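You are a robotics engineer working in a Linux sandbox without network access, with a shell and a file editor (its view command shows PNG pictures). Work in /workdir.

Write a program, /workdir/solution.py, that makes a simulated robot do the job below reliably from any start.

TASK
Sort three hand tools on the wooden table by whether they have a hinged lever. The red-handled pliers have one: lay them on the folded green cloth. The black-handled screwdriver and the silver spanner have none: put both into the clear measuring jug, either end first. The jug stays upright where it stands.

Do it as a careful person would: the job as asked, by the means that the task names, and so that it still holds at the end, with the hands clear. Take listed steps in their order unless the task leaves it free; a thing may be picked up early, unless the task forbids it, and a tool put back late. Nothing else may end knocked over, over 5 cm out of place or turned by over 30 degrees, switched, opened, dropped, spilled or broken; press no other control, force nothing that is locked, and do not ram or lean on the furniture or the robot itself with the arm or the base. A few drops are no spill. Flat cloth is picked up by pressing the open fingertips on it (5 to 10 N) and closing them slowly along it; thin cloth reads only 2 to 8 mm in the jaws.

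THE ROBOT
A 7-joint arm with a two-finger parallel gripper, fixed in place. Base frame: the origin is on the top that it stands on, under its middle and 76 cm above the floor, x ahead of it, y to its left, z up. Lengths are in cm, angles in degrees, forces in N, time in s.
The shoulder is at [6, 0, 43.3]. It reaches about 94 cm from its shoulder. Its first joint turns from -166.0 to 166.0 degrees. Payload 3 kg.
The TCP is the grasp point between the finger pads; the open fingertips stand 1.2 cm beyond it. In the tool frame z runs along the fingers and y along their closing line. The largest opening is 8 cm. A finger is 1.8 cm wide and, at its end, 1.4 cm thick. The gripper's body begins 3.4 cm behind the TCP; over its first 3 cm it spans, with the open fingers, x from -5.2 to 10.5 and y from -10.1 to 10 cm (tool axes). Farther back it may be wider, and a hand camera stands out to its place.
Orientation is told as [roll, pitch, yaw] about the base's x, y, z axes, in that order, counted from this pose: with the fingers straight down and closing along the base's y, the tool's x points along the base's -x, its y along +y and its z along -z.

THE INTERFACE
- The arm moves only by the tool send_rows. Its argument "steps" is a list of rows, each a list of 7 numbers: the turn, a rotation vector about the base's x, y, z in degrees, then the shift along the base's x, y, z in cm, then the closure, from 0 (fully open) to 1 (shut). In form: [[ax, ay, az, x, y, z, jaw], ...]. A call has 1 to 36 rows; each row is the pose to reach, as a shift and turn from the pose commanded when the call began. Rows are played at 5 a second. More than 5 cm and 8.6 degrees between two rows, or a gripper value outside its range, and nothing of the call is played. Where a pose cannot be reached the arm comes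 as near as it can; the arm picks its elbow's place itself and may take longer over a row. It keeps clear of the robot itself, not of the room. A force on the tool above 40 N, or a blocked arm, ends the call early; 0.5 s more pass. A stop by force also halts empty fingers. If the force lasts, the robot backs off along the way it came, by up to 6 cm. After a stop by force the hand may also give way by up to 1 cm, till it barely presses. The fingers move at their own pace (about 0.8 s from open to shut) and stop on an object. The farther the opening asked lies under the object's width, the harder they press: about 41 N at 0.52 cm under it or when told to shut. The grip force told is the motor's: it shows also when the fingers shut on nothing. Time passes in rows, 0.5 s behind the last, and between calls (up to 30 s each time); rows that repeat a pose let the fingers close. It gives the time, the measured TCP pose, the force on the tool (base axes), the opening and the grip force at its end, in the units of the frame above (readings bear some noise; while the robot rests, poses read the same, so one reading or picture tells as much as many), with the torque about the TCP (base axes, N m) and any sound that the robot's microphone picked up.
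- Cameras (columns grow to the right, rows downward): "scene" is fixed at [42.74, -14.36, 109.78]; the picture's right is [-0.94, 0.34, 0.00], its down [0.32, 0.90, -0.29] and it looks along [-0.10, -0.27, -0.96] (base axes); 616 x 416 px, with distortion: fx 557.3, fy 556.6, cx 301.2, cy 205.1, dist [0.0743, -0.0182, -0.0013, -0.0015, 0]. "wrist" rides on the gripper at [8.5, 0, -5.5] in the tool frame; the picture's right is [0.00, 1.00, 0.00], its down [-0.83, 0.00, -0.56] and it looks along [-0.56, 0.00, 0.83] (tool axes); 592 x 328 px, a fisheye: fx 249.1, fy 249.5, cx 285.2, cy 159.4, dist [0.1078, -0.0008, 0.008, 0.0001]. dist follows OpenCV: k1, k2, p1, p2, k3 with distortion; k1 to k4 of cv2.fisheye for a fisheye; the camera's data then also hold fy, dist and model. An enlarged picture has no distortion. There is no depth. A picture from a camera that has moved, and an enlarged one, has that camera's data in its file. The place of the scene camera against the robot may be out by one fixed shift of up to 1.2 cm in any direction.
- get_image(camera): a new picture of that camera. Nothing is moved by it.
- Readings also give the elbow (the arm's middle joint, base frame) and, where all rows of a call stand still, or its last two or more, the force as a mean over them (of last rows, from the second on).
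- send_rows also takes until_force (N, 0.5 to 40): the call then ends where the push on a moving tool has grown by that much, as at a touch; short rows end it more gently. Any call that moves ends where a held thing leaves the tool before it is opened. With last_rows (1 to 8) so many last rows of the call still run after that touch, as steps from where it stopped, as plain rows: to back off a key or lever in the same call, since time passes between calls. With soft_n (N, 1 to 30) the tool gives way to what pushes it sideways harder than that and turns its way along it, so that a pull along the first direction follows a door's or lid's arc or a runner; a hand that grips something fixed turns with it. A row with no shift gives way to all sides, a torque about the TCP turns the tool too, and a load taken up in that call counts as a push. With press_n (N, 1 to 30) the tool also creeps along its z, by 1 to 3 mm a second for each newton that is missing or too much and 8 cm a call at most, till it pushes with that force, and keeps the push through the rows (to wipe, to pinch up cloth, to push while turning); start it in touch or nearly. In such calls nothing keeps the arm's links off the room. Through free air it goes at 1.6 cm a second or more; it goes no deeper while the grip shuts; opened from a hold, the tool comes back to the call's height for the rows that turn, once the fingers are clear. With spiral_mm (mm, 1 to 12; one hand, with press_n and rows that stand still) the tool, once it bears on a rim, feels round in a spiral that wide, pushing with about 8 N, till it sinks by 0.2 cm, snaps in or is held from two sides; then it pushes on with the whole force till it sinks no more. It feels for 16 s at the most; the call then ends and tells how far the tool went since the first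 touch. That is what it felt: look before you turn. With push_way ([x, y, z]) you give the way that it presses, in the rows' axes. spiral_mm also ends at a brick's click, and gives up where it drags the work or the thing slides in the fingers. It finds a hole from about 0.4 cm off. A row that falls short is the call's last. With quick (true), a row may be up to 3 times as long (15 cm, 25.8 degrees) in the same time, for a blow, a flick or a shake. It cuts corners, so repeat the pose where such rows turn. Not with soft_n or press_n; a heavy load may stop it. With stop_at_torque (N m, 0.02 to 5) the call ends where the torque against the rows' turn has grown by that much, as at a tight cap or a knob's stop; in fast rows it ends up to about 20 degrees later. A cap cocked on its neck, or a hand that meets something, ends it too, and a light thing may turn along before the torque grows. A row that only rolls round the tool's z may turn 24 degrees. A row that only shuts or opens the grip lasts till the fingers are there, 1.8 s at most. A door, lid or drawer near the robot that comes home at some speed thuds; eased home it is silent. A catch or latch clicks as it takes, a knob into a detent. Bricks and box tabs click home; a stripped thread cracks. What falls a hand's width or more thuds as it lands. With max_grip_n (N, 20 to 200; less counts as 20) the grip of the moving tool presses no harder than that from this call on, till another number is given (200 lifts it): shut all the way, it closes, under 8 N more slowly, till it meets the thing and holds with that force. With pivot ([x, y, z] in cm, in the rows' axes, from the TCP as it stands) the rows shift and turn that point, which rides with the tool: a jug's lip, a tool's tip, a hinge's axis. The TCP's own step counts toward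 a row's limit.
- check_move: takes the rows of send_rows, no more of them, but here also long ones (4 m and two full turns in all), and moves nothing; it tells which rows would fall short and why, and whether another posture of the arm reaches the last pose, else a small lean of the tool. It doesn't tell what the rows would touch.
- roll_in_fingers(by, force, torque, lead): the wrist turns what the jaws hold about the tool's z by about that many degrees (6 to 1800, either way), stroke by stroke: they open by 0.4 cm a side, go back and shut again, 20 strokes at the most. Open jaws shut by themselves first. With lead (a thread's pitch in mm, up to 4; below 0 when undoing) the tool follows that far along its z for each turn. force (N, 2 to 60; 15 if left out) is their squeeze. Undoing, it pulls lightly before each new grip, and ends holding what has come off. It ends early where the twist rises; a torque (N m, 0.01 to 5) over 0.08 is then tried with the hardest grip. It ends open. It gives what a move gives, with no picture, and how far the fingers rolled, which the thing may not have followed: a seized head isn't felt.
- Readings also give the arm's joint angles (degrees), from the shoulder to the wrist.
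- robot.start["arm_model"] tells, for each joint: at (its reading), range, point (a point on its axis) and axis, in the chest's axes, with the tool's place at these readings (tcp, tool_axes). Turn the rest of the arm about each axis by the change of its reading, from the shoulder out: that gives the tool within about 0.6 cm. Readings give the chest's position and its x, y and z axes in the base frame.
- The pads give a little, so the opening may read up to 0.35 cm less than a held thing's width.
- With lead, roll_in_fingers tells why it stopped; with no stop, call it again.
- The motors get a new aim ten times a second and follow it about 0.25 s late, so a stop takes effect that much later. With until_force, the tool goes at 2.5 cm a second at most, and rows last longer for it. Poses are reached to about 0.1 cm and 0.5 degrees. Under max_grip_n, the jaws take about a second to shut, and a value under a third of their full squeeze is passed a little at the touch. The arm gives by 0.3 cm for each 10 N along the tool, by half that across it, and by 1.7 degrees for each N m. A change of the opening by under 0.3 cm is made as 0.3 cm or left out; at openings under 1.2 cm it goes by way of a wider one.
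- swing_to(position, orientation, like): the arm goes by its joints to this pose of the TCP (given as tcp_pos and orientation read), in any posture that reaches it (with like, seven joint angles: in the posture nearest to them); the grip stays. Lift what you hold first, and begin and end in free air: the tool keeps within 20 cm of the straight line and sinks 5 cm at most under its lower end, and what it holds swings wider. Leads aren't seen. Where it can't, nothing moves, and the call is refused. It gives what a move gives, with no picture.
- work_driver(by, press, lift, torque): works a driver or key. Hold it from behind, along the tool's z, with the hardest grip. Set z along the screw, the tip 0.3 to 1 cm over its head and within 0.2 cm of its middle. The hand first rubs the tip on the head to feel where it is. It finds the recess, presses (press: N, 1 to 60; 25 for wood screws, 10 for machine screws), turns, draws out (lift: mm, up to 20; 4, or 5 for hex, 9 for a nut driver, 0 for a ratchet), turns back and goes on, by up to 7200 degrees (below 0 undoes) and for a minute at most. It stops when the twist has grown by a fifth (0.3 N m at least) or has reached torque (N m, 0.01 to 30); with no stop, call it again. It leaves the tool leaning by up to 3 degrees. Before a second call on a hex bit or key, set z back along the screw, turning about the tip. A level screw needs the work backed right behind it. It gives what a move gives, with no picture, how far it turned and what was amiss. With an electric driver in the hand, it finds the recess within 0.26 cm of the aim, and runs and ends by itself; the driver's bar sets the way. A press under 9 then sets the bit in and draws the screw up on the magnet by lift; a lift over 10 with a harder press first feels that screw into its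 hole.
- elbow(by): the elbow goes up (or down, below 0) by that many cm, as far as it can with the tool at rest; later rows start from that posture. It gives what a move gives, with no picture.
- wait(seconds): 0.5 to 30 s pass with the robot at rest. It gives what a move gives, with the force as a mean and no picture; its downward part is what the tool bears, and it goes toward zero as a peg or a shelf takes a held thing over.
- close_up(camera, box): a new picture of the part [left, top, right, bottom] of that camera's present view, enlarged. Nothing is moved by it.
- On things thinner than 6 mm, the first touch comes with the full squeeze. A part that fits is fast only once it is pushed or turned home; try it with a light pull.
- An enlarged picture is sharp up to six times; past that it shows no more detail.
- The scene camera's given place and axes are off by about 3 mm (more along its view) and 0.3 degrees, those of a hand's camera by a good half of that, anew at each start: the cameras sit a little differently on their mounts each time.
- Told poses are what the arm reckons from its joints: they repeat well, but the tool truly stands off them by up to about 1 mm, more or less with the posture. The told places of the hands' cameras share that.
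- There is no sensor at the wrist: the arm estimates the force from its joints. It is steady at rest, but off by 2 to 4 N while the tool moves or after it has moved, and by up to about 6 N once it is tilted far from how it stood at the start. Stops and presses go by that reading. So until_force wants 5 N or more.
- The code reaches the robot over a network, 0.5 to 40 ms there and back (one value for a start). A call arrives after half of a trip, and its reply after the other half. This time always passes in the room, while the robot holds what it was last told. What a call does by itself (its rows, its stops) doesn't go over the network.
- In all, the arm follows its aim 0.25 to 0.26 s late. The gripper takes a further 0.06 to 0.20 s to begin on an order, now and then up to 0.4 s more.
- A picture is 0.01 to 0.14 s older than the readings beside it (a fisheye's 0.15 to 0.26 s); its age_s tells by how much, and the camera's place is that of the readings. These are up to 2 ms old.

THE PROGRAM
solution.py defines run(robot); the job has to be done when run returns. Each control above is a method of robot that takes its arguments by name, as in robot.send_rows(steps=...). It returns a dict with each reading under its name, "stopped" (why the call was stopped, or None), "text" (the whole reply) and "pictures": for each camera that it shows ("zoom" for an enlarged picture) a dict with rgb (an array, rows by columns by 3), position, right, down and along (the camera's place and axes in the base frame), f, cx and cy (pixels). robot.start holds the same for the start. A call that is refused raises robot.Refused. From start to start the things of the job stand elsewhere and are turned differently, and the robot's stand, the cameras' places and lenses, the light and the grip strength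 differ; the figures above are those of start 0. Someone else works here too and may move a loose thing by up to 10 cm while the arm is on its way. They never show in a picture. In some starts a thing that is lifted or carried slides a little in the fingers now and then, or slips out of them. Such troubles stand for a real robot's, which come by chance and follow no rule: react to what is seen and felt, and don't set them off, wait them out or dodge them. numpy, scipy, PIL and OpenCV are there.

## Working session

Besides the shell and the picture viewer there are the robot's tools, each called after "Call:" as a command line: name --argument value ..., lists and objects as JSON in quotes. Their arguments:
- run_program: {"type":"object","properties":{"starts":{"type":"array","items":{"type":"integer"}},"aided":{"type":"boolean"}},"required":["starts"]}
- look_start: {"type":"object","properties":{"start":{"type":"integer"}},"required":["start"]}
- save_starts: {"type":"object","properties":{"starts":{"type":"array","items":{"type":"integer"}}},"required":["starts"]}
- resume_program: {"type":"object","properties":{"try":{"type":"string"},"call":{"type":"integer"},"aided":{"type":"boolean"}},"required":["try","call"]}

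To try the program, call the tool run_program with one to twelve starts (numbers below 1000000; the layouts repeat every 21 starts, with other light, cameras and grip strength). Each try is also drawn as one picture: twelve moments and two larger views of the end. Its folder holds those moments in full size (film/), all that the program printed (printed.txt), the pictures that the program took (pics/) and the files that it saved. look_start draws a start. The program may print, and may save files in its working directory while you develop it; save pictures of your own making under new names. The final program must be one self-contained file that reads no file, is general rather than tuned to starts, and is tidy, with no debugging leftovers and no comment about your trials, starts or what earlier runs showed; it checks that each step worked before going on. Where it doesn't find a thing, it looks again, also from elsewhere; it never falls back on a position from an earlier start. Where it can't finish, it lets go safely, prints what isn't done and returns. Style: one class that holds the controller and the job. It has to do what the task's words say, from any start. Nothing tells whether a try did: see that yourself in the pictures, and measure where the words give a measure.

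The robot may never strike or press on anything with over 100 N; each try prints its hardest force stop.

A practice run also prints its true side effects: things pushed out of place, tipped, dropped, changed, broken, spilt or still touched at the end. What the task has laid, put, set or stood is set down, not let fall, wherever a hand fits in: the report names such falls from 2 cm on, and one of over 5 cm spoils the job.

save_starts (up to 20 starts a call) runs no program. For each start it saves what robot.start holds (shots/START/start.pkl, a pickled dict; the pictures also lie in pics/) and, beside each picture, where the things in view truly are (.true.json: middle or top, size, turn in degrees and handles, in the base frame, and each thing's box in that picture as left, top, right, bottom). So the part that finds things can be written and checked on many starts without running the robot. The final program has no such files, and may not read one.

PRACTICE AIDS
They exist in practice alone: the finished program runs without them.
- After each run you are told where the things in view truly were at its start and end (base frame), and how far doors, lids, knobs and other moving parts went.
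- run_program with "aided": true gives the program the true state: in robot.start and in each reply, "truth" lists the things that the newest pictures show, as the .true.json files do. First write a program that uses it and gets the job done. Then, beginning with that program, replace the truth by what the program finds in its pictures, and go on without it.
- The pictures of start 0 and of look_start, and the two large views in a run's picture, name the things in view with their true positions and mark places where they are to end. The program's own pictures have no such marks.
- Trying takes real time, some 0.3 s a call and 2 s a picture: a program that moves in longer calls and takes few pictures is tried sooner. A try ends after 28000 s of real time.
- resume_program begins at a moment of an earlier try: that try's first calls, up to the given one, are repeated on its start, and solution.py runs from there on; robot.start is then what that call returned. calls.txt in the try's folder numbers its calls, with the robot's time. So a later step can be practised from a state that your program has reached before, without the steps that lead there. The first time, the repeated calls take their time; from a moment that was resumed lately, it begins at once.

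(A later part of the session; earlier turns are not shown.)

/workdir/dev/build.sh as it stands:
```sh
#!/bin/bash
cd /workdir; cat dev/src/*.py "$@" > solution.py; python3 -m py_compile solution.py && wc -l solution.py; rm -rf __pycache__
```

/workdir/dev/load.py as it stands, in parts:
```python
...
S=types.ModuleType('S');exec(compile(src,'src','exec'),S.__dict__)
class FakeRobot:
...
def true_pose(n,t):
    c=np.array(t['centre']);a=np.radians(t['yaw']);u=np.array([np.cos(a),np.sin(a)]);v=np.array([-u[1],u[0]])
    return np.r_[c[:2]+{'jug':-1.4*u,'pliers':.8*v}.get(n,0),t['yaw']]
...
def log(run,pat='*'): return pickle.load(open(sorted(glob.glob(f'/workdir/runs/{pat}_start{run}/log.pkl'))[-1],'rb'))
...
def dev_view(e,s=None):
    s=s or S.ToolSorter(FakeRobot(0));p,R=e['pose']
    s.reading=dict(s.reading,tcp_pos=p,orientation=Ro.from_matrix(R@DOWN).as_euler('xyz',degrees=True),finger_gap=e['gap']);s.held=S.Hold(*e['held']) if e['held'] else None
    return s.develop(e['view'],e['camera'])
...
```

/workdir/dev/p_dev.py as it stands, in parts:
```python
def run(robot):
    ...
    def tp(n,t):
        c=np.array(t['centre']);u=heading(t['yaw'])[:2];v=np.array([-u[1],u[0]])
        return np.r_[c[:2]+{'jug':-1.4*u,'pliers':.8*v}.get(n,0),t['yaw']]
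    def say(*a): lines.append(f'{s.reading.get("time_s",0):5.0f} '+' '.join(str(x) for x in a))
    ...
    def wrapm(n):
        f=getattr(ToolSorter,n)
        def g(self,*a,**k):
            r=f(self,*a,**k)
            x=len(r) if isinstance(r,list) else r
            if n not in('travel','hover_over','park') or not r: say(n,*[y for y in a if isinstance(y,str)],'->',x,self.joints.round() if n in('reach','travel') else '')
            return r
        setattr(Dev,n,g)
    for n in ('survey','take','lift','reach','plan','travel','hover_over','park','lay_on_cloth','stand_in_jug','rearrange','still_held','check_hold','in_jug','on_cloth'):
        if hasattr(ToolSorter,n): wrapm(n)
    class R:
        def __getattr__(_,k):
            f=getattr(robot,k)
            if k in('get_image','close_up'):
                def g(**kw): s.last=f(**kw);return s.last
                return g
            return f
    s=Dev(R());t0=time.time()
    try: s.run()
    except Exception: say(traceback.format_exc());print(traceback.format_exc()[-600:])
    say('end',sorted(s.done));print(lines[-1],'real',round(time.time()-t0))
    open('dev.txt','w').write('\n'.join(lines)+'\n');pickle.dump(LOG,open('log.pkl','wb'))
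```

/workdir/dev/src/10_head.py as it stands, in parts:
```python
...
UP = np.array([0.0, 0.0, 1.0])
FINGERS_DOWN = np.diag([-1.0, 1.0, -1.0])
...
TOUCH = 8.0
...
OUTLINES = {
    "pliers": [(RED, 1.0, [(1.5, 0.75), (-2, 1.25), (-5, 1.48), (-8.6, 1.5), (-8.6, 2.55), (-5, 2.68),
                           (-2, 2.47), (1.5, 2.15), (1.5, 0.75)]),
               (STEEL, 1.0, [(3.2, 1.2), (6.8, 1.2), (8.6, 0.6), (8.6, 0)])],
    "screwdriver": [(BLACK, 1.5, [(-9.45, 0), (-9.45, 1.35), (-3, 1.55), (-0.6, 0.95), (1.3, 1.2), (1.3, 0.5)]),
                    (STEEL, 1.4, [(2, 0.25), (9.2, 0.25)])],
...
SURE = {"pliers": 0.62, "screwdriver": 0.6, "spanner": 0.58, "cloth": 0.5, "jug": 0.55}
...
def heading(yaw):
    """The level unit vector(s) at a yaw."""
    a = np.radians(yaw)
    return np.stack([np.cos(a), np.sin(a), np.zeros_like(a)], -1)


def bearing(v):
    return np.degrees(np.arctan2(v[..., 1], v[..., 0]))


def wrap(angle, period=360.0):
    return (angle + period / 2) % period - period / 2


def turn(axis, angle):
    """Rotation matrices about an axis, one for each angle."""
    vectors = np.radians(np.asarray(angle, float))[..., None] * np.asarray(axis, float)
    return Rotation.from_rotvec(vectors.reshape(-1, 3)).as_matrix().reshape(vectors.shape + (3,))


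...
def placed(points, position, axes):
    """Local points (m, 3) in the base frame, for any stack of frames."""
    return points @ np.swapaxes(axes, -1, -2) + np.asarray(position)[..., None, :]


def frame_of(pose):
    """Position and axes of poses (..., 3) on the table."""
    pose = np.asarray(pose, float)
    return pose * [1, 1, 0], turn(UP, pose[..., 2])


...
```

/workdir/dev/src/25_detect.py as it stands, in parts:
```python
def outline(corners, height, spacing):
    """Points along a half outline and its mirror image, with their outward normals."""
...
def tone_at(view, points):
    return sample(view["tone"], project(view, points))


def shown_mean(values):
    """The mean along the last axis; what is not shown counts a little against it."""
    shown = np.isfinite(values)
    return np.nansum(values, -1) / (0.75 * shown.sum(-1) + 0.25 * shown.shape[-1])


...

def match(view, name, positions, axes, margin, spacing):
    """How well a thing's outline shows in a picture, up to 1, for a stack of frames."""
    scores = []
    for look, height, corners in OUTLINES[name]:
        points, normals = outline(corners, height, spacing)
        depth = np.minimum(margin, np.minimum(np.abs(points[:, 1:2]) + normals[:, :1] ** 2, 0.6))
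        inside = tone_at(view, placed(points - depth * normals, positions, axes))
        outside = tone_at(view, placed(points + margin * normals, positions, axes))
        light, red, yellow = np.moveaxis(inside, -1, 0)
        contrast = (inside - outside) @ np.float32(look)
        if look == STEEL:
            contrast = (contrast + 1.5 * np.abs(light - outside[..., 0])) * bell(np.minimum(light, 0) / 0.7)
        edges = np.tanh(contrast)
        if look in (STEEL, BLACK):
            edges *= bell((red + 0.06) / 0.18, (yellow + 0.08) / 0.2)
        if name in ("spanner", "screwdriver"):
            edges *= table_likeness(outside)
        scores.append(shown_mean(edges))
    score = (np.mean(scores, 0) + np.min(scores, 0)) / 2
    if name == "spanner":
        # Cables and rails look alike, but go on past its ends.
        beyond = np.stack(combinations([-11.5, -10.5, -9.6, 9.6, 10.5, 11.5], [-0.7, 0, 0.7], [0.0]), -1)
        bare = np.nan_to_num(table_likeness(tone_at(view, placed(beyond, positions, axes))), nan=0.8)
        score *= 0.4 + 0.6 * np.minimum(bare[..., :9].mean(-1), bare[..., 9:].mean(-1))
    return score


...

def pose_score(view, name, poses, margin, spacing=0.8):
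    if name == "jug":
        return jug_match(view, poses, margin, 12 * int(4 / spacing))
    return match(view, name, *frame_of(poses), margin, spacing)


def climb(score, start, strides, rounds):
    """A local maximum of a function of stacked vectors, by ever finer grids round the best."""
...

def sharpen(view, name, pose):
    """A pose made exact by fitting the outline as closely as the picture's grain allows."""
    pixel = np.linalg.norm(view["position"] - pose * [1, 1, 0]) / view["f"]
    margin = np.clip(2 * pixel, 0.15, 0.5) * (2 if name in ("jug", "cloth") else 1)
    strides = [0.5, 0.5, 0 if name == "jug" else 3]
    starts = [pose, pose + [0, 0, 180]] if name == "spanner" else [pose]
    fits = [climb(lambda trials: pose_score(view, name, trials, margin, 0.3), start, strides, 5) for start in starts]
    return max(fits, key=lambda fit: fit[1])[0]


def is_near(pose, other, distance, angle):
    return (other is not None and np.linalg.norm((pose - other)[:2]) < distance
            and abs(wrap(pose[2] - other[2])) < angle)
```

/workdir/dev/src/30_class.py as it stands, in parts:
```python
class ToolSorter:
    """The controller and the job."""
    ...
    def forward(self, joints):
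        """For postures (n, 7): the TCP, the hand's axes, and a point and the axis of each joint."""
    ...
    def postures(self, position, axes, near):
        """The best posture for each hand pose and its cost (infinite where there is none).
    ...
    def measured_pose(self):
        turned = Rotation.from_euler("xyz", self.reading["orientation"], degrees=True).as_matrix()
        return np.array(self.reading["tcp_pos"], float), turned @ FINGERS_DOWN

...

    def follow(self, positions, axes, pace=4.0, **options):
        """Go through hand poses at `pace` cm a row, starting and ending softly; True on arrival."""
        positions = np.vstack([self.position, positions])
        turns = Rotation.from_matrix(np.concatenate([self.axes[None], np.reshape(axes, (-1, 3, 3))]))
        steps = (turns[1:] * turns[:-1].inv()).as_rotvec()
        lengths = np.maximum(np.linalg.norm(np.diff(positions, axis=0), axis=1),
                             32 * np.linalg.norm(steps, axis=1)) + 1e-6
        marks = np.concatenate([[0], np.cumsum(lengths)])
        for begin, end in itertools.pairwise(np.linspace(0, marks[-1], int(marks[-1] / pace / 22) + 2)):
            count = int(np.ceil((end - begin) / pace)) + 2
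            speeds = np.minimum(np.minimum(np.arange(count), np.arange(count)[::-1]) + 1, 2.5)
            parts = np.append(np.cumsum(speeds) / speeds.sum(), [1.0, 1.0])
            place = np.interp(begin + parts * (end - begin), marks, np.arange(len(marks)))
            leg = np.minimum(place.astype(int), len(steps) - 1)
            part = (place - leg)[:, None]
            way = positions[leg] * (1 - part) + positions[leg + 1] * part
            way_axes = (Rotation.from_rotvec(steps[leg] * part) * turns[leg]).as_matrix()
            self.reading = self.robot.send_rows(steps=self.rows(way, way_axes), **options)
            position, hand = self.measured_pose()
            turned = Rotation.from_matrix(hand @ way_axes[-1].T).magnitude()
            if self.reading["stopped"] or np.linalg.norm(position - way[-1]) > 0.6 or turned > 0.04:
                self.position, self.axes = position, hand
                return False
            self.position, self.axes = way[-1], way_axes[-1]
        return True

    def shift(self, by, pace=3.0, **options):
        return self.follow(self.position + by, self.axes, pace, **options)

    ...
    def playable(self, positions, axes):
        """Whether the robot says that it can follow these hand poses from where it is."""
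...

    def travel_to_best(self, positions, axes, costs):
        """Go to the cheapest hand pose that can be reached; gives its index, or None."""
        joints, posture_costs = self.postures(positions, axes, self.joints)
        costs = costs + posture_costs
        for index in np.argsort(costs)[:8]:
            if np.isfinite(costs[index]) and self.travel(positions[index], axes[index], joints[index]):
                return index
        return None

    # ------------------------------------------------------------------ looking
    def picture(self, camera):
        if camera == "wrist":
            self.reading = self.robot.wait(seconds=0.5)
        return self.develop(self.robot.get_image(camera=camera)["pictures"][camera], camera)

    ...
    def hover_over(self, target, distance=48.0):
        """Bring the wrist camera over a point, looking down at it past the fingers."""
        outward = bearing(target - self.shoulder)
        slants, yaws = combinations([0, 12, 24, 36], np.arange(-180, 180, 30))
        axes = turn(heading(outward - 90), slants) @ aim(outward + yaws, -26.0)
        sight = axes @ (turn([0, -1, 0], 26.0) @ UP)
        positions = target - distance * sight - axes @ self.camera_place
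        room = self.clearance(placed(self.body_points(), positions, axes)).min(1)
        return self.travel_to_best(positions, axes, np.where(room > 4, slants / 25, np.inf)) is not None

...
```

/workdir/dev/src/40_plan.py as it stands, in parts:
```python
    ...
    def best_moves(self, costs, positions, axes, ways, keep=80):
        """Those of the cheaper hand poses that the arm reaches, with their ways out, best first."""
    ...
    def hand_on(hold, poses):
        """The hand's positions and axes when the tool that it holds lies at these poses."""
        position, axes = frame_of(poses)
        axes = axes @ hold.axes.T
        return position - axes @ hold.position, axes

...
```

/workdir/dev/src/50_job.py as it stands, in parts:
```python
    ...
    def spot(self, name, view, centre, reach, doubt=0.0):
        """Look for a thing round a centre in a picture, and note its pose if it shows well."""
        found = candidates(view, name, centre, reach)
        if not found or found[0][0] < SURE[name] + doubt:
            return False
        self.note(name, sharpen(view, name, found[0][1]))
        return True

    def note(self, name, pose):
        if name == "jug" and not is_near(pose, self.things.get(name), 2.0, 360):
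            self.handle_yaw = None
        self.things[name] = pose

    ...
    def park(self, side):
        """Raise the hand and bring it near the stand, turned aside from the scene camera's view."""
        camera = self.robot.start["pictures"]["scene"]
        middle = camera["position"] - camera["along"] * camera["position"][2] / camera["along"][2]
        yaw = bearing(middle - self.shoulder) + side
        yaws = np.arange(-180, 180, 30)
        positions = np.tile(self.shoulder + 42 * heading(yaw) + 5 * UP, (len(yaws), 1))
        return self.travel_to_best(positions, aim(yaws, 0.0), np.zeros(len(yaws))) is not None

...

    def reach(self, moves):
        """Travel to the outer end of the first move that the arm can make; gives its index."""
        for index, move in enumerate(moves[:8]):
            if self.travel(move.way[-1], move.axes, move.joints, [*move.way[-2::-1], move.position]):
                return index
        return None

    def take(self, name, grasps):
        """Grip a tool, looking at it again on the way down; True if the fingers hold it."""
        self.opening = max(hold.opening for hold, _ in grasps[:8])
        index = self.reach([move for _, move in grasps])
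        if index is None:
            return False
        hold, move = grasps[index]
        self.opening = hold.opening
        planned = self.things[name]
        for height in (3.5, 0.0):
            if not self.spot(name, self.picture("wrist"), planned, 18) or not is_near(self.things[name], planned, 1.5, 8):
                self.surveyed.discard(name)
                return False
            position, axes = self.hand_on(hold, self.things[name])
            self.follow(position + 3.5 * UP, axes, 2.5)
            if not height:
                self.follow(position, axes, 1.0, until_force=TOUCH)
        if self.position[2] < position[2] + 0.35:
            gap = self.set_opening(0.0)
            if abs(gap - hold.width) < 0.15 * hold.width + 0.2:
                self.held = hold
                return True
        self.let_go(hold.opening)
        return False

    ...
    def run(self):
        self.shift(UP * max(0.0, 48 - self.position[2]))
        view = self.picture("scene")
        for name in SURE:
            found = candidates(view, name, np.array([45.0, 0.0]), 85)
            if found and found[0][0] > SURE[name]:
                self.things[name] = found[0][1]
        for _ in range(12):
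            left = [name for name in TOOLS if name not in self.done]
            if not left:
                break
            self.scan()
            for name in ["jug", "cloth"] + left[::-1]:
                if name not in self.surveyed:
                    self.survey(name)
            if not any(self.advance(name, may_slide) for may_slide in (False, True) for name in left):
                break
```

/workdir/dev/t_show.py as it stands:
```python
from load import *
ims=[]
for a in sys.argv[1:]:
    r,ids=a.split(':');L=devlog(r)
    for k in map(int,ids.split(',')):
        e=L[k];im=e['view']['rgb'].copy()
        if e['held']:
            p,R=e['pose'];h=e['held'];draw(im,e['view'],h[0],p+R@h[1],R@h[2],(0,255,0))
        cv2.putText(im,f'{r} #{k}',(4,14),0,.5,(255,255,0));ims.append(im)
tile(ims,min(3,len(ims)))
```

View /workdir/dev/v.png

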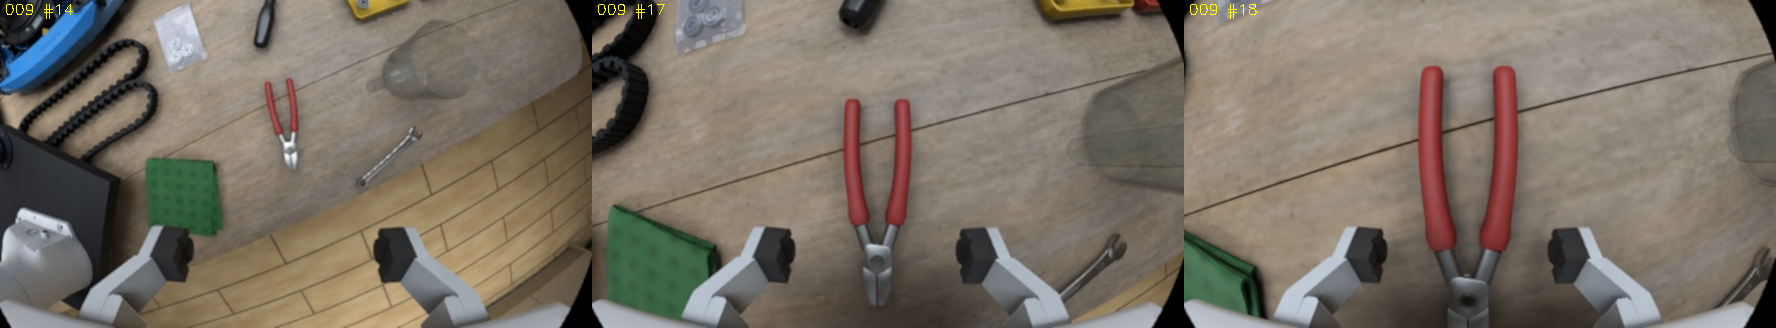

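Call:
run_program --starts '[13,9,19]' --aided true

```text
start 13: the program ran to its end; ended at 317 s after 264 calls; force stops 0; side effects: none; picture: runs/010_start13/film.png
truly, at the start (base frame, cm): pliers middle [40.0, 40.2, 0.8], turned -61.0 degrees; folded cleaning cloth middle [25.6, 19.9, 1.0], turned 107.0 degrees; cross-head screwdriver middle [29.9, 62.1, 1.4], turned 98.0 degrees; measuring jug middle [58.5, 57.3, 7.3], turned -139.0 degrees; spanner middle [62.4, 41.7, 0.4], turned 61.0 degrees
truly, at the end (base frame, cm): pliers middle [26.4, 20.1, 2.8], turned 63.0 degrees; folded cleaning cloth middle [25.6, 19.9, 1.0], turned 107.0 degrees; cross-head screwdriver middle [29.9, 62.1, 1.4], turned 98.0 degrees; measuring jug middle [58.5, 57.3, 7.3], turned -139.0 degrees; spanner middle [62.4, 41.7, 0.4], turned 61.0 degrees; ball bearing middle [46.8, 68.5, 0.8], turned 45.0 degrees; yellow parts tray middle [48.1, 72.1, 1.1], turned 45.0 degrees; ball bearing middle [51.6, 73.7, 0.8], turned 45.0 degrees; ball bearing middle [47.0, 73.8, 0.8], turned 45.0 degrees; bagged ball bearing middle [17.7, 48.2, 0.5], turned 84.0 degrees; bagged ball bearing middle [15.9, 46.4, 0.5], turned 65.0 degrees; pan-head screw middle [58.7, 79.2, 0.9], turned 53.0 degrees; track link middle [14.2, 36.5, 1.4], turned to -0.0 degrees (shut 0.0, open 50.0)
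truly, parts that move: track link turns from 0 (shut) to 50 (open) degrees: -0 at the start, -0 to -0 on the way, -0 at the end; track link turns from 0 (shut) to 50 (open) degrees: -0 at the start, -0 to -0 on the way, -0 at the end; track link turns from 0 (shut) to 50 (open) degrees: -0 at the start, -0 to -0 on the way, -0 at the end; filter basket lid turns from 0 (shut) to 120 (open) degrees: 10.8 at the start, 10.8 to 10.8 on the way, 10.8 at the end; filter basket catch turns from 90 (shut) to 0 (open) degrees: 0 at the start, 0 to 0 on the way, 0 at the end; track link turns from 0 (shut) to 50 (open) degrees: 0 at the start, 0 to 0 on the way, 0 at the end; track link turns from 0 (shut) to 50 (open) degrees: 0 at the start, 0 to 0 on the way, 0 at the end; track link turns from 0 (shut) to 50 (open) degrees: 0 at the start, 0 to 0 on the way, 0 at the end
  317 end ['pliers'] real 355

start 9: the program ran to its end; ended at 343 s after 281 calls; force stops 0; side effects: none; picture: runs/010_start9/film.png
truly, at the start (base frame, cm): pliers middle [69.0, 9.0, 0.8], turned -163.0 degrees; folded cleaning cloth middle [29.2, -4.5, 1.0], turned -103.0 degrees; cross-head screwdriver middle [53.5, 15.1, 1.4], turned 90.0 degrees; measuring jug middle [99.1, 2.6, 7.3], turned 0.0 degrees; spanner middle [80.8, -7.9, 0.4], turned -1.0 degrees
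truly, at the end (base frame, cm): pliers middle [28.8, -5.2, 2.8], turned -58.0 degrees; folded cleaning cloth middle [29.2, -4.5, 1.0], turned -103.0 degrees; cross-head screwdriver middle [53.5, 15.1, 1.4], turned 90.0 degrees; measuring jug middle [99.1, 2.6, 7.3], turned 0.0 degrees; spanner middle [80.8, -7.9, 0.4], turned -1.0 degrees; ball bearing middle [81.5, 20.4, 0.8], turned 0.0 degrees; yellow parts tray middle [85.0, 22.0, 1.1], turned 0.0 degrees; ball bearing middle [88.6, 20.6, 0.8], turned 0.0 degrees; ball bearing middle [85.4, 24.0, 0.8], turned 0.0 degrees; pan-head screw middle [97.5, 19.5, 0.9], turned 8.0 degrees; pan-head screw middle [97.7, 24.1, 0.9], turned -10.0 degrees; red parts tray middle [100.5, 22.0, 1.1], turned 0.0 degrees; pan-head screw middle [103.5, 20.1, 0.9], turned -14.0 degrees; bagged ball bearing middle [46.6, 26.6, 0.5], turned 39.0 degrees; spare wheel middle [86.5, 33.5, 0.9], turned 0.0 degrees; pan-head screw middle [103.7, 23.6, 0.9], turned 20.0 degrees
truly, parts that move: track link turns from 0 (shut) to 50 (open) degrees: -0 at the start, -0 to -0 on the way, -0 at the end; track link turns from 0 (shut) to 50 (open) degrees: -0 at the start, -0 to -0 on the way, -0 at the end; track link turns from 0 (shut) to 50 (open) degrees: -0 at the start, -0 to -0 on the way, -0 at the end; track link turns from 0 (shut) to 50 (open) degrees: -0 at the start, -0 to -0 on the way, -0 at the end; track link turns from 0 (shut) to 50 (open) degrees: 0 at the start, 0 to 0 on the way, 0 at the end; filter basket lid turns from 0 (shut) to 120 (open) degrees: 10.8 at the start, 10.8 to 10.8 on the way, 10.8 at the end; track link turns from 0 (shut) to 50 (open) degrees: 0 at the start, 0 to 0 on the way, 0 at the end; track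 link turns from 0 (shut) to 50 (open) degrees: 0 at the start, 0 to 0 on the way, 0 at the end
  343 end ['pliers'] real 380

start 19: the program ran to its end; ended at 308 s after 263 calls; force stops 0; side effects: none; picture: runs/010_start19/film.png
truly, at the start (base frame, cm): pliers middle [45.6, 38.3, 0.8], turned -90.0 degrees; folded cleaning cloth middle [28.6, 24.4, 1.0], turned 75.0 degrees; cross-head screwdriver middle [28.6, 52.8, 1.4], turned -34.0 degrees; measuring jug middle [61.9, 64.7, 7.3], turned 96.0 degrees; spanner middle [51.1, 53.9, 0.4], turned -28.0 degrees; track link middle [9.9, 36.4, 1.4], turned to -0.0 degrees (shut 0.0, open 50.0); track link middle [10.6, 40.0, 1.4], turned to -0.0 degrees (shut 0.0, open 50.0); track link middle [7.2, 33.3, 1.4], turned to -0.0 degrees (shut 0.0, open 50.0)
truly, at the end (base frame, cm): pliers middle [28.5, 25.3, 2.8], turned -150.0 degrees; folded cleaning cloth middle [28.6, 24.4, 1.0], turned 75.0 degrees; cross-head screwdriver middle [28.6, 52.8, 1.4], turned -34.0 degrees; measuring jug middle [61.9, 64.7, 7.3], turned 96.0 degrees; spanner middle [51.1, 53.9, 0.4], turned -28.0 degrees; ball bearing middle [43.2, 72.0, 0.8], turned 45.0 degrees; yellow parts tray middle [44.6, 75.7, 1.1], turned 45.0 degrees; ball bearing middle [43.4, 77.3, 0.8], turned 45.0 degrees; ball bearing middle [48.1, 77.2, 0.8], turned 45.0 degrees; pan-head screw middle [55.1, 82.7, 0.9], turned 53.0 degrees; pan-head screw middle [52.1, 86.1, 0.9], turned 35.0 degrees; bagged ball bearing middle [14.1, 51.7, 0.5], turned 84.0 degrees; red parts tray middle [55.5, 86.6, 1.1], turned 45.0 degrees; bagged ball bearing middle [12.4, 49.9, 0.5], turned 65.0 degrees; zip bag of bearings middle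 [11.2, 53.8, 0.4]; bagged ball bearing middle [11.2, 52.3, 0.5], turned 45.0 degrees
truly, parts that move: track link turns from 0 (shut) to 50 (open) degrees: -0 at the start, -0 to -0 on the way, -0 at the end; track link turns from 0 (shut) to 50 (open) degrees: -0 at the start, -0 to -0 on the way, -0 at the end; track link turns from 0 (shut) to 50 (open) degrees: -0 at the start, -0 to -0 on the way, -0 at the end; track link turns from 0 (shut) to 50 (open) degrees: -0 at the start, -0 to -0 on the way, -0 at the end; track link turns from 0 (shut) to 50 (open) degrees: 0 at the start, 0 to 0 on the way, 0 at the end; track link turns from 0 (shut) to 50 (open) degrees: 0 at the start, 0 to 0 on the way, 0 at the end; track link turns from 0 (shut) to 50 (open) degrees: 0 at the start, 0 to 0 on the way, 0 at the end; track link turns from 0 (shut) to 50 (open) degrees: 0 at the start, 0 to 0 on the way, 0 at the end
  308 end ['pliers'] real 337
```

```bash
cd /workdir; for r in 13 9 19; do sed -n '11,42p' runs/010_start$r/dev.txt | grep -v "survey\|lift\|still"; echo; done
```

```text
   60 plan pliers flat -> 10 
   66 reach -> 0 [ 35.  34.   9. 125.  68.  31.  40.]
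   66   spot pliers #17 True [0.1  0.02 0.51]
   70   spot pliers #18 True [-0.66  0.01  0.75]
   76   open 0.0 gap 4.9 [40.7 40.6  1.6]
   76 take pliers -> True 
   87 reach -> 0 [ 48.  16.   1. 152. -11.  47.  -3.]
   95   open 7.5 gap 7.5 [25.8 20.4  3.7]
   98 lay_on_cloth -> True 
   98 plan spanner upright -> 6 
  107 reach -> 0 [ 26.  43.  11. 108. 113.  12.  40.]
  108   spot spanner #22 True [0.16 0.19 0.65]
  111   spot spanner #23 False 
  111 take spanner -> False 
  116   spot spanner #25 True [-0.06  0.25  0.72]
  122 plan spanner upright -> 6 
  128 reach -> 0 [ 32.  42.   4. 109. 113.  16.  43.]
  129   spot spanner #28 True [0.12 0.14 0.54]
  132   spot spanner #29 False 
  132 take spanner -> False 
  137   spot spanner #31 True [-0.03  0.27  0.75]
  143 plan spanner upright -> 6 
  149 reach -> 0 [ 38.  42.  -3. 109. 114.  19.  46.]
  150   spot spanner #34 True [0.08 0.12 0.77]
  153   spot spanner #35 False 
  153 take spanner -> False 
  158   spot spanner #37 True [-0.02  0.23  0.58]

   65 plan pliers flat -> 6 
   71 reach -> 0 [  1.  51.   8.  88. -11.  60.  -3.]
   72   spot pliers #17 True [0.14 0.06 0.16]
   75   spot pliers #18 True [0.05 0.04 0.11]
   81   open 0.0 gap 4.79 [68.6  8.   1.5]
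   81 take pliers -> True 
   94 reach -> 0 [   7.    9.  -23.  166. -130.   11.   -8.]
  102   open 7.5 gap 7.5 [29.7 -5.3  3.6]
  104 lay_on_cloth -> True 
  104 plan spanner upright -> 6 
  104 travel -> False [   5.    9.  -22.  166. -131.   11.   -8.]
  104 travel -> False [   5.    9.  -22.  166. -131.   11.   -8.]
  109 reach -> 2 [ -13.   54.   -2.   86. -133.  -11.  -57.]
  110   spot spanner #22 True [-0.2  -0.06  0.31]
  113   spot spanner #23 False 
  113 take spanner -> False 
  120   spot spanner #25 True [ 0.35 -0.07  0.2 ]
  127 plan spanner upright -> 6 
  127 travel -> False [-22.  16.  32. 108. -41.  58. -83.]
  127 travel -> False [-22.  16.  32. 108. -41.  58. -83.]
  133 reach -> 2 [ -31.   53.   17.   97. -100.    1. -104.]
  134   spot spanner #28 True [-0.01 -0.04  0.31]
  137   spot spanner #29 False 
  137 take spanner -> False 
  143   spot spanner #31 True [ 0.09 -0.11  0.16]
  150 plan spanner upright -> 6 
  150 travel -> False [-31.  19.  42. 107. -45.  60. -81.]
  156 reach -> 1 [ -35.   54.   26.   94. -156.    8.  -51.]

   62 plan pliers flat -> 6 
   71 reach -> 0 [ 45.  38.   1. 114. -19.  43. -29.]
   72   spot pliers #17 True [ 0.06 -0.26  0.56]
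   76   spot pliers #18 True [-0.02 -0.24  0.5 ]
   82   open 0.0 gap 4.77 [46.2 37.7  1.5]
   82 take pliers -> True 
   90 reach -> 0 [ 43.  14.   4. 155.   9.  29.   8.]
   98   open 7.5 gap 7.46 [28.3 24.4  3.6]
  100 lay_on_cloth -> True 
  100 plan spanner upright -> 2 
  106 reach -> 0 [ 61.  54.   1.  86. -46.  51. -56.]
  107   spot spanner #22 True [-0.12 -0.17 -0.76]
  110   spot spanner #23 False 
  110 take spanner -> False 
  115   spot spanner #25 True [ 0.25 -0.09  0.54]
  122 plan spanner upright -> 0 
  122 plan spanner flat -> 0 
  122 plan screwdriver upright -> 0 
  122 plan screwdriver flat -> 6 
  127 reach -> 0 [ 55.  39.  14. 117. -21.  26. -62.]
  128   spot screwdriver #28 False 
  128 take screwdriver -> False 
  133   spot screwdriver #30 True [-0.22 -0.07  0.54]
  139 plan spanner upright -> 2 
  144 reach -> 0 [ 61.  53.   2.  87. -48.  50. -56.]
  145   spot spanner #33 True [ 0.32 -0.15 -0.6 ]
  148   spot spanner #34 False 
```

```bash
cd /workdir/dev; python3 t_show.py 010_start13:19,22,23 010_start9:20,22,23 010_start19:20,23,28
```

```text
(no output)
```

View /workdir/dev/v.png

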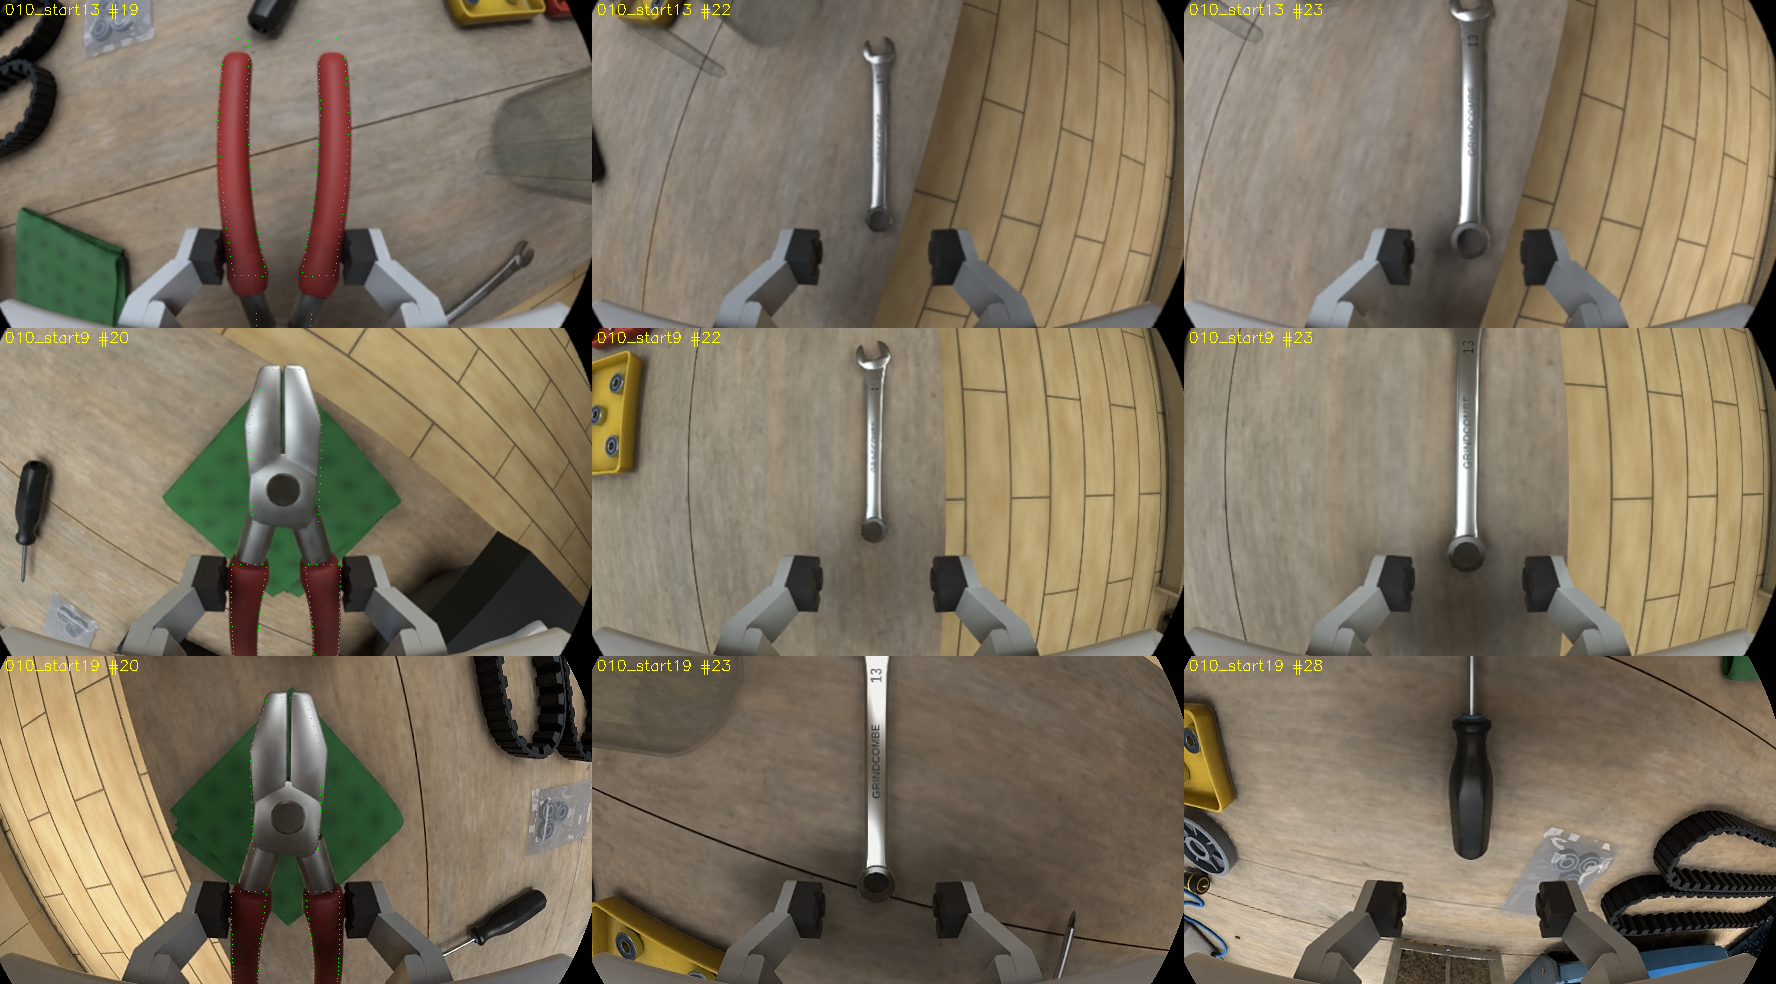

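```bash
cd /workdir/dev; python3 - <<'E'
p='src/25_detect.py';s=open(p).read()
i=s.index('def sharpen');j=s.index('def is_near')
s=s[:i]+'''def fit_edges(view, name, frames, strides):
    """Fit a tool's edges closely, where they show; `frames` gives its frames for stacked changes.

    Gives the best change and how clearly the edges along the tool and those across it then show.
    """
    parts = [outline(corners, height, 0.3) for _, height, corners in OUTLINES[name]]
    if name == "spanner":
        parts.append(outline(heading(np.arange(0, 181, 20))[:, :2] * 0.68 - [7.6, 0], 0.9, 0.2))
    points, normals = map(np.vstack, zip(*parts))
    change = np.zeros(len(strides))
    start = frames(change[None])
    shown = np.isfinite(tone_at(view, placed(points + 0.4 * normals, *start))[0, :, 0])
    if shown.sum() < 25:
        return change, 0.0
    points, normals = points[shown], normals[shown]
    pixel = np.linalg.norm(placed(points, *start)[0] - view["position"], axis=1, keepdims=True) / view["f"]
    weights = normals[:, :2] ** 2 / (np.sum(normals[:, :2] ** 2, 0) + 1)

    def strengths(changes, margin):
        frame, reach = frames(changes), normals * np.maximum(margin, 1.3 * pixel)
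        steps = tone_at(view, placed(points - reach, *frame)) - tone_at(view, placed(points + reach, *frame))
        return np.nan_to_num(np.tanh(np.linalg.norm(steps * [3, 8, 8], axis=-1)), nan=0.3) @ weights

    for margin, part in ((0.3, 1.0), (0.15, 0.4), (0.0, 0.15)):
        change = climb(lambda trials: strengths(trials, margin) @ [0.6, 1], change, np.multiply(strides, part), 2)[0]
    return change, strengths(change[None], 0.15).min()


def sharpen(view, name, pose):
    """A thing's pose on the table made exact, and how clearly it shows there."""
    if name in ("jug", "cloth"):
        return climb(lambda trials: pose_score(view, name, trials, 0.4, 0.4), pose, [0.4, 0.4, 2 * (name == "cloth")], 3)
    change, strength = fit_edges(view, name, lambda changes: frame_of(pose + changes), [0.6, 0.6, 3.0])
    return pose + change, strength


'''+s[j:]
open(p,'w').write(s)
E
cat > t_close.py <<'E'
from load import *
import warnings;warnings.simplefilter('ignore')
np.set_printoptions(precision=2,suppress=True,linewidth=200)
rng=np.random.default_rng(0);s=S.ToolSorter(FakeRobot(0))
for r in sys.argv[1:]:
  for f in sorted(glob.glob(f'/workdir/runs/{r}*/log.pkl')):
    L=pickle.load(open(f,'rb'));R={}
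    for k,e in enumerate(L):
        if e['camera']!='wrist' or e['held'] or not('take' in e['stack'] or e['stack'][-2]=='survey'): continue
        c=e['view']['position']+e['view']['along']*e['view']['position'][2]/-e['view']['along'][2] if 'take' not in e['stack'] else e['pose'][0]
        T={n:true_pose(n,t) for n,t in e['T'].items() if n in S.TOOLS and t['centre'][2]<2}
        if not T: continue
        n=min(T,key=lambda n:np.linalg.norm((T[n]-c)[:2]));t=T[n]
        if np.linalg.norm((t-c)[:2])>12: continue
        v=dev_view(e,s);p,st=S.sharpen(v,n,t+rng.uniform(-1,1,3)*[.5,.5,2]);d=p-t;d[:2]=((d*[1,1,0])@S.turn(S.UP,t[2]))[:2]
        off=[S.sharpen(v,n,t+o)[1] for o in (S.heading(t[2])*3,S.heading(t[2])*-3,S.heading(t[2]+90)*5)]
        fl=S.sharpen(v,n,t+[0,0,180])[1]
        R.setdefault((n,int(e['pose'][0][2]//8*8) if e['pose'][0][2]<20 else 40),[]).append(np.r_[d,st,max(off),fl])
    for k,v in sorted(R.items()):
        v=np.array(v);print(f.split('/')[-2],k,len(v),'mean',v[:,:3].mean(0),'sd',v[:,:3].std(0),'min st %.2f off %.2f flipgap %.2f'%(v[:,3].min(),v[:,4].max(),(v[:,3]-v[:,5]).min()))
E
python3 t_close.py 009 010
```

```text
009_start13 ('pliers', 0) 12 mean [ 0.18 -0.05  0.12] sd [0.02 0.04 0.16] min st 0.91 off 0.51 flipgap 0.61
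009_start13 ('pliers', 8) 12 mean [ 0.14 -0.04  0.26] sd [0.02 0.04 0.13] min st 0.84 off 0.46 flipgap 0.61
010_start13 ('pliers', 0) 1 mean [ 0.17 -0.02  0.34] sd [0. 0. 0.] min st 0.94 off 0.46 flipgap 0.64
010_start13 ('pliers', 8) 1 mean [0.12 0.02 0.48] sd [0. 0. 0.] min st 0.92 off 0.44 flipgap 0.61
010_start13 ('spanner', 0) 11 mean [-0.03 -0.04 -0.27] sd [0.02 0.13 0.08] min st 0.56 off 0.57 flipgap 0.01
010_start13 ('spanner', 8) 11 mean [-0.02  0.   -0.56] sd [0.01 0.02 0.11] min st 0.55 off 0.51 flipgap 0.13
010_start19 ('pliers', 0) 1 mean [ 0.04 -0.26  0.64] sd [0. 0. 0.] min st 0.93 off 0.37 flipgap 0.55
010_start19 ('pliers', 8) 1 mean [ 0.07 -0.27  0.57] sd [0. 0. 0.] min st 0.95 off 0.32 flipgap 0.63
010_start19 ('screwdriver', 8) 1 mean [-0.43 -0.11  0.06] sd [0. 0. 0.] min st 0.56 off 0.21 flipgap 0.25
010_start19 ('spanner', 0) 10 mean [ 0.06 -0.17 -0.53] sd [0.15 0.08 0.41] min st 0.63 off 0.66 flipgap 0.25
010_start19 ('spanner', 8) 10 mean [-0.1  -0.06  0.24] sd [0.04 0.02 0.47] min st 0.67 off 0.65 flipgap 0.16
010_start9 ('pliers', 0) 1 mean [0.09 0.05 0.2 ] sd [0. 0. 0.] min st 0.93 off 0.39 flipgap 0.67
010_start9 ('pliers', 8) 1 mean [0.1  0.07 0.05] sd [0. 0. 0.] min st 0.94 off 0.29 flipgap 0.71
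010_start9 ('spanner', 0) 11 mean [-0.04 -0.02 -0.07] sd [0.01 0.02 0.27] min st 0.72 off 0.59 flipgap 0.26
010_start9 ('spanner', 8) 11 mean [-0.01 -0.03 -0.04] sd [0.02 0.01 0.04] min st 0.61 off 0.62 flipgap 0.13
```

```bash
cd /workdir/dev; python3 - <<'E'
p='src/25_detect.py';s=open(p).read()
s=s.replace('''def match(view, name, positions, axes, margin, spacing):
    """How well a thing's outline shows in a picture, up to 1, for a stack of frames."""
    scores = []
''','''def match(view, name, positions, axes, margin, spacing, partly=False):
    """How well a thing's outline shows in a picture, up to 1, for a stack of frames.

    With `partly`, parts that are out of view do not count against it.
    """
    scores = []
''')
s=s.replace('''        scores.append(shown_mean(edges))
    score =''','''        if not partly or not scores or np.isfinite(edges).mean() > 0.6:
            scores.append(shown_mean(edges))
    score =''')
s=s.replace('''def pose_score(view, name, poses, margin, spacing=0.8):''','''def pose_score(view, name, poses, margin, spacing=0.8, partly=False):''').replace("*frame_of(poses), margin, spacing)","*frame_of(poses), margin, spacing, partly)")
s=s.replace('''        if not partly or not scores or np.isfinite(edges).mean() > 0.6:
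            scores.append(shown_mean(edges))
    score =''','''        if not partly or np.isfinite(edges).mean() > 0.5:
            scores.append(shown_mean(edges))
    scores = scores or [np.zeros(len(positions))]
    score =''')
s=s.replace('''    change, strength = fit_edges(view, name, lambda changes: frame_of(pose + changes), [0.6, 0.6, 3.0])
    return pose + change, strength
''','''    fits = []
    for start in (pose, pose + [0, 0, 180])[:1 + (name == "spanner")]:
        change, strength = fit_edges(view, name, lambda changes: frame_of(start + changes), [0.6, 0.6, 3.0])
        fits.append((start + change, strength))
    return max(fits, key=lambda fit: fit[1])
''')
open(p,'w').write(s)
p='src/50_job.py';s=open(p).read()
s=s.replace("self.note(name, sharpen(view, name, found[0][1]))","self.note(name, sharpen(view, name, found[0][1])[0])")
s=s.replace('''    def note(self''','''    def confirm(self, name, view):
        """Whether a near picture shows a thing about where it was; its pose is then made exact."""
        old = self.things[name]
        pose, score = climb(lambda poses: pose_score(view, name, poses, 0.5, partly=True), old, [0.8, 0.8, 4], 3)
        if score > SURE[name] - 0.12:
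            self.things[name] = sharpen(view, name, pose)[0]
            if is_near(self.things[name], old, 1.5, 8):
                return True
        self.surveyed.discard(name)
        return False

    def note(self''')
i=s.index("        planned = self.things[name]");j=s.index("        if self.position[2] < position[2] + 0.35")
s=s[:i]+'''        if not self.confirm(name, self.picture("wrist")):
            return False
        position, axes = self.hand_on(hold, self.things[name])
        self.follow(position + 3.5 * UP, axes, 2.5)
        self.follow(position, axes, 1.0, until_force=TOUCH)
'''+s[j:]
open(p,'w').write(s)
p='src/30_class.py';s=open(p).read()
s=s.replace('''    def travel_to_best(self, positions, axes, costs):
        """Go to the cheapest hand pose that can be reached; gives its index, or None."""
        joints, posture_costs = self.postures(positions, axes, self.joints)
        costs = costs + posture_costs
        for index in np.argsort(costs)[:8]:
            if np.isfinite(costs[index]) and self.travel(positions[index], axes[index], joints[index]):
                return index
        return None
''','''    def untwist(self):
        """High over the table, bring the arm into a plain posture from which all ways are open."""
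        outward = bearing(self.position - self.shoulder)
        position = self.shoulder + 52 * heading(outward) + 5 * UP
        for by in ((0, 0, 12), position - self.position - 12 * UP):
            for part in (1.0, 0.6, 0.3):
                if self.playable((self.position + part * np.array(by))[None], self.axes[None]):
                    self.shift(part * np.array(by))
                    break
        if self.position[2] < 35:
            return
        plain = np.array([outward, 0, 0, 110, 0, 60, -45])
        position, axes = (value[0] for value in self.forward(plain[None])[:2])
        orientation = Rotation.from_matrix(axes @ FINGERS_DOWN).as_euler("xyz", degrees=True)
        try:
            self.reading = self.robot.swing_to(position=position.tolist(), orientation=orientation.tolist(),
                                               like=plain.tolist())
        except self.robot.Refused:
            return
        self.position, self.axes = self.measured_pose()

    def reach(self, moves):
        """Travel to the outer end of the first move that the arm can make; gives its index."""
        for untwisted in (False, True):
            for index, move in enumerate(moves[:6]):
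                if self.travel(move.way[-1], move.axes, move.joints, [*move.way[-2::-1], move.position]):
                    return index
                if self.reading["stopped"]:
                    return None
            if moves and not untwisted:
                self.untwist()
        return None

    def travel_to_best(self, positions, axes, costs):
        """Go to the cheapest of these hand poses that can be reached; True on arrival."""
        moves = self.best_moves(costs, positions, axes, positions[:, None])
        return self.reach([move for _, move in moves]) is not None
''')
s=s.replace("np.where(room > 4, slants / 25, np.inf)) is not None","np.where(room > 4, slants / 25, np.inf))")
open(p,'w').write(s)
p='src/50_job.py';s=open(p).read()
s=s.replace("np.zeros(len(yaws))) is not None","np.zeros(len(yaws)))")
i=s.index("    def reach(");j=s.index("    def take(");s=s[:i]+s[j:]
open(p,'w').write(s)
p='p_dev.py';s=open(p).read()
s=s.replace("""        def follow(self""","""        def confirm(self,name,view):
            old=self.things[name];r=super().confirm(name,view);e=''
            if name in LOG[view['id']]['T']:
                t=tp(name,LOG[view['id']]['T'][name]);d=self.things[name]-t;e=np.r_[((d*[1,1,0])@turn(UP,t[2]))[:2],wrap(d[2],90 if name=='cloth' else 360)].round(2)
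            say('  confirm',name,'#%d'%view['id'],r,e);return r
        def travel(self,p,a,goal,then=()):
            q=self.joints;r=super().travel(p,a,goal,then)
            if not r: say('  travel FAILED',q.round(),'to',goal.round())
            elif np.abs(self.joints-goal).max()>45: say('  travel other',q.round(),'to',goal.round(),'got',self.joints.round())
            return r
        def follow(self""")
s=s.replace("'reach','plan','travel','hover_over'","'plan','untwist','hover_over'").replace("t0=time.time()\n","t0=time.time();np.set_printoptions(suppress=True,linewidth=200)\n")
open(p,'w').write(s)
E
sed -i 's/for _ in range(12):/for _ in range(7):/' src/50_job.py
./build.sh dev/p_dev.py
```

```text
1233 solution.py
```

Call:
run_program --starts '[13,9]' --aided true

```text
start 13: the program ran to its end; ended at 229 s after 185 calls; force stops 0; side effects: none; picture: runs/011_start13/film.png
truly, at the start (base frame, cm): pliers middle [40.0, 40.2, 0.8], turned -61.0 degrees; folded cleaning cloth middle [25.6, 19.9, 1.0], turned 107.0 degrees; cross-head screwdriver middle [29.9, 62.1, 1.4], turned 98.0 degrees; measuring jug middle [58.5, 57.3, 7.3], turned -139.0 degrees; spanner middle [62.4, 41.7, 0.4], turned 61.0 degrees
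truly, at the end (base frame, cm): pliers middle [26.4, 19.4, 2.8], turned 64.0 degrees; folded cleaning cloth middle [25.6, 19.9, 1.0], turned 107.0 degrees; cross-head screwdriver middle [59.6, 57.6, 8.5], turned 157.0 degrees; measuring jug middle [58.5, 57.3, 7.3], turned -139.0 degrees; spanner middle [62.8, 58.2, 8.7], turned 177.0 degrees; ball bearing middle [46.8, 68.5, 0.8], turned 45.0 degrees; ball bearing middle [51.6, 73.7, 0.8], turned 45.0 degrees; yellow parts tray middle [48.1, 72.1, 1.1], turned 45.0 degrees; ball bearing middle [47.0, 73.8, 0.8], turned 45.0 degrees; pan-head screw middle [58.7, 79.2, 0.9], turned 53.0 degrees; pan-head screw middle [55.6, 82.5, 0.9], turned 35.0 degrees; red parts tray middle [59.1, 83.1, 1.1], turned 45.0 degrees; spare wheel middle [41.0, 81.3, 0.9], turned 45.0 degrees; pan-head screw middle [62.5, 83.9, 0.9], turned 31.0 degrees; pan-head screw middle [60.2, 86.4, 0.9], turned 65.0 degrees
truly, parts that move: track link turns from 0 (shut) to 50 (open) degrees: -0 at the start, -0 to -0 on the way, -0 at the end; track link turns from 0 (shut) to 50 (open) degrees: -0 at the start, -0 to -0 on the way, -0 at the end; track link turns from 0 (shut) to 50 (open) degrees: -0 at the start, -0 to -0 on the way, -0 at the end; filter basket lid turns from 0 (shut) to 120 (open) degrees: 10.8 at the start, 10.8 to 10.8 on the way, 10.8 at the end; filter basket catch turns from 90 (shut) to 0 (open) degrees: 0 at the start, 0 to 0 on the way, 0 at the end; track link turns from 0 (shut) to 50 (open) degrees: 0 at the start, 0 to 0 on the way, 0 at the end; track link turns from 0 (shut) to 50 (open) degrees: 0 at the start, 0 to 0 on the way, 0 at the end; track link turns from 0 (shut) to 50 (open) degrees: 0 at the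 start, 0 to 0 on the way, 0 at the end
  229 end ['pliers', 'screwdriver', 'spanner'] real 277

start 9: the program ran to its end; ended at 124 s after 97 calls; force stops 0; side effects: spanner on the floor; picture: runs/011_start9/film.png
truly, at the start (base frame, cm): pliers middle [69.0, 9.0, 0.8], turned -163.0 degrees; folded cleaning cloth middle [29.2, -4.5, 1.0], turned -103.0 degrees; cross-head screwdriver middle [53.5, 15.1, 1.4], turned 90.0 degrees; measuring jug middle [99.1, 2.6, 7.3], turned 0.0 degrees; spanner middle [80.8, -7.9, 0.4], turned -1.0 degrees
truly, at the end (base frame, cm): pliers middle [28.6, -5.1, 2.8], turned -58.0 degrees; folded cleaning cloth middle [29.1, -4.5, 1.0], turned -103.0 degrees; cross-head screwdriver middle [53.5, 15.1, 1.4], turned 90.0 degrees; measuring jug middle [99.1, 2.6, 7.3], turned 0.0 degrees; spanner middle [53.0, -52.8, -75.6], turned 46.0 degrees; ball bearing middle [81.5, 20.4, 0.8], turned 0.0 degrees; ball bearing middle [88.6, 20.6, 0.8], turned 0.0 degrees; yellow parts tray middle [85.0, 22.0, 1.1], turned 0.0 degrees; ball bearing middle [85.4, 24.0, 0.8], turned 0.0 degrees; pan-head screw middle [97.5, 19.5, 0.9], turned 8.0 degrees; pan-head screw middle [97.7, 24.1, 0.9], turned -10.0 degrees; red parts tray middle [100.5, 22.0, 1.1], turned 0.0 degrees; pan-head screw middle [103.5, 20.1, 0.9], turned -14.0 degrees; pan-head screw middle [103.7, 23.6, 0.9], turned 20.0 degrees; spare wheel middle [86.5, 33.5, 0.9], turned 0.0 degrees
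truly, parts that move: track link turns from 0 (shut) to 50 (open) degrees: -0 at the start, -0 to -0 on the way, -0 at the end; track link turns from 0 (shut) to 50 (open) degrees: -0 at the start, -0 to -0 on the way, -0 at the end; track link turns from 0 (shut) to 50 (open) degrees: -0 at the start, -0 to -0 on the way, -0 at the end; track link turns from 0 (shut) to 50 (open) degrees: -0 at the start, -0 to -0 on the way, -0 at the end; track link turns from 0 (shut) to 50 (open) degrees: -0 at the start, -0 to -0 on the way, -0 at the end; track link turns from 0 (shut) to 50 (open) degrees: 0 at the start, 0 to 0 on the way, 0 at the end; filter basket lid turns from 0 (shut) to 120 (open) degrees: 10.8 at the start, 10.8 to 10.8 on the way, 10.8 at the end; track link turns from 0 (shut) to 50 (open) degrees: 0 at the start, 0 to 0 on the way, 0 at the end
ution.py", line 1169, in <genexpr>
    if not any(self.advance(name, may_slide) for may_slide in (False, True) for name in left):
               ~~~~~~~~~~~~^^^^^^^^^^^^^^^^^
  File "solution.py", line 1143, in advance
    if self.lay_on_cloth() if name == "pliers" else self.stand_in_jug():
                                                    ~~~~~~~~~~~~~~~~~^^
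  File "solution.py", line 1215, in g
    r=f(self,*a,**k)
  File "solution.py", line 1116, in stand_in_jug
    self.set_down(moves[index])
                  ~~~~~^^^^^^^
TypeError: list indices must be integers or slices, not NoneType

  123 end ['pliers'] real 138
```

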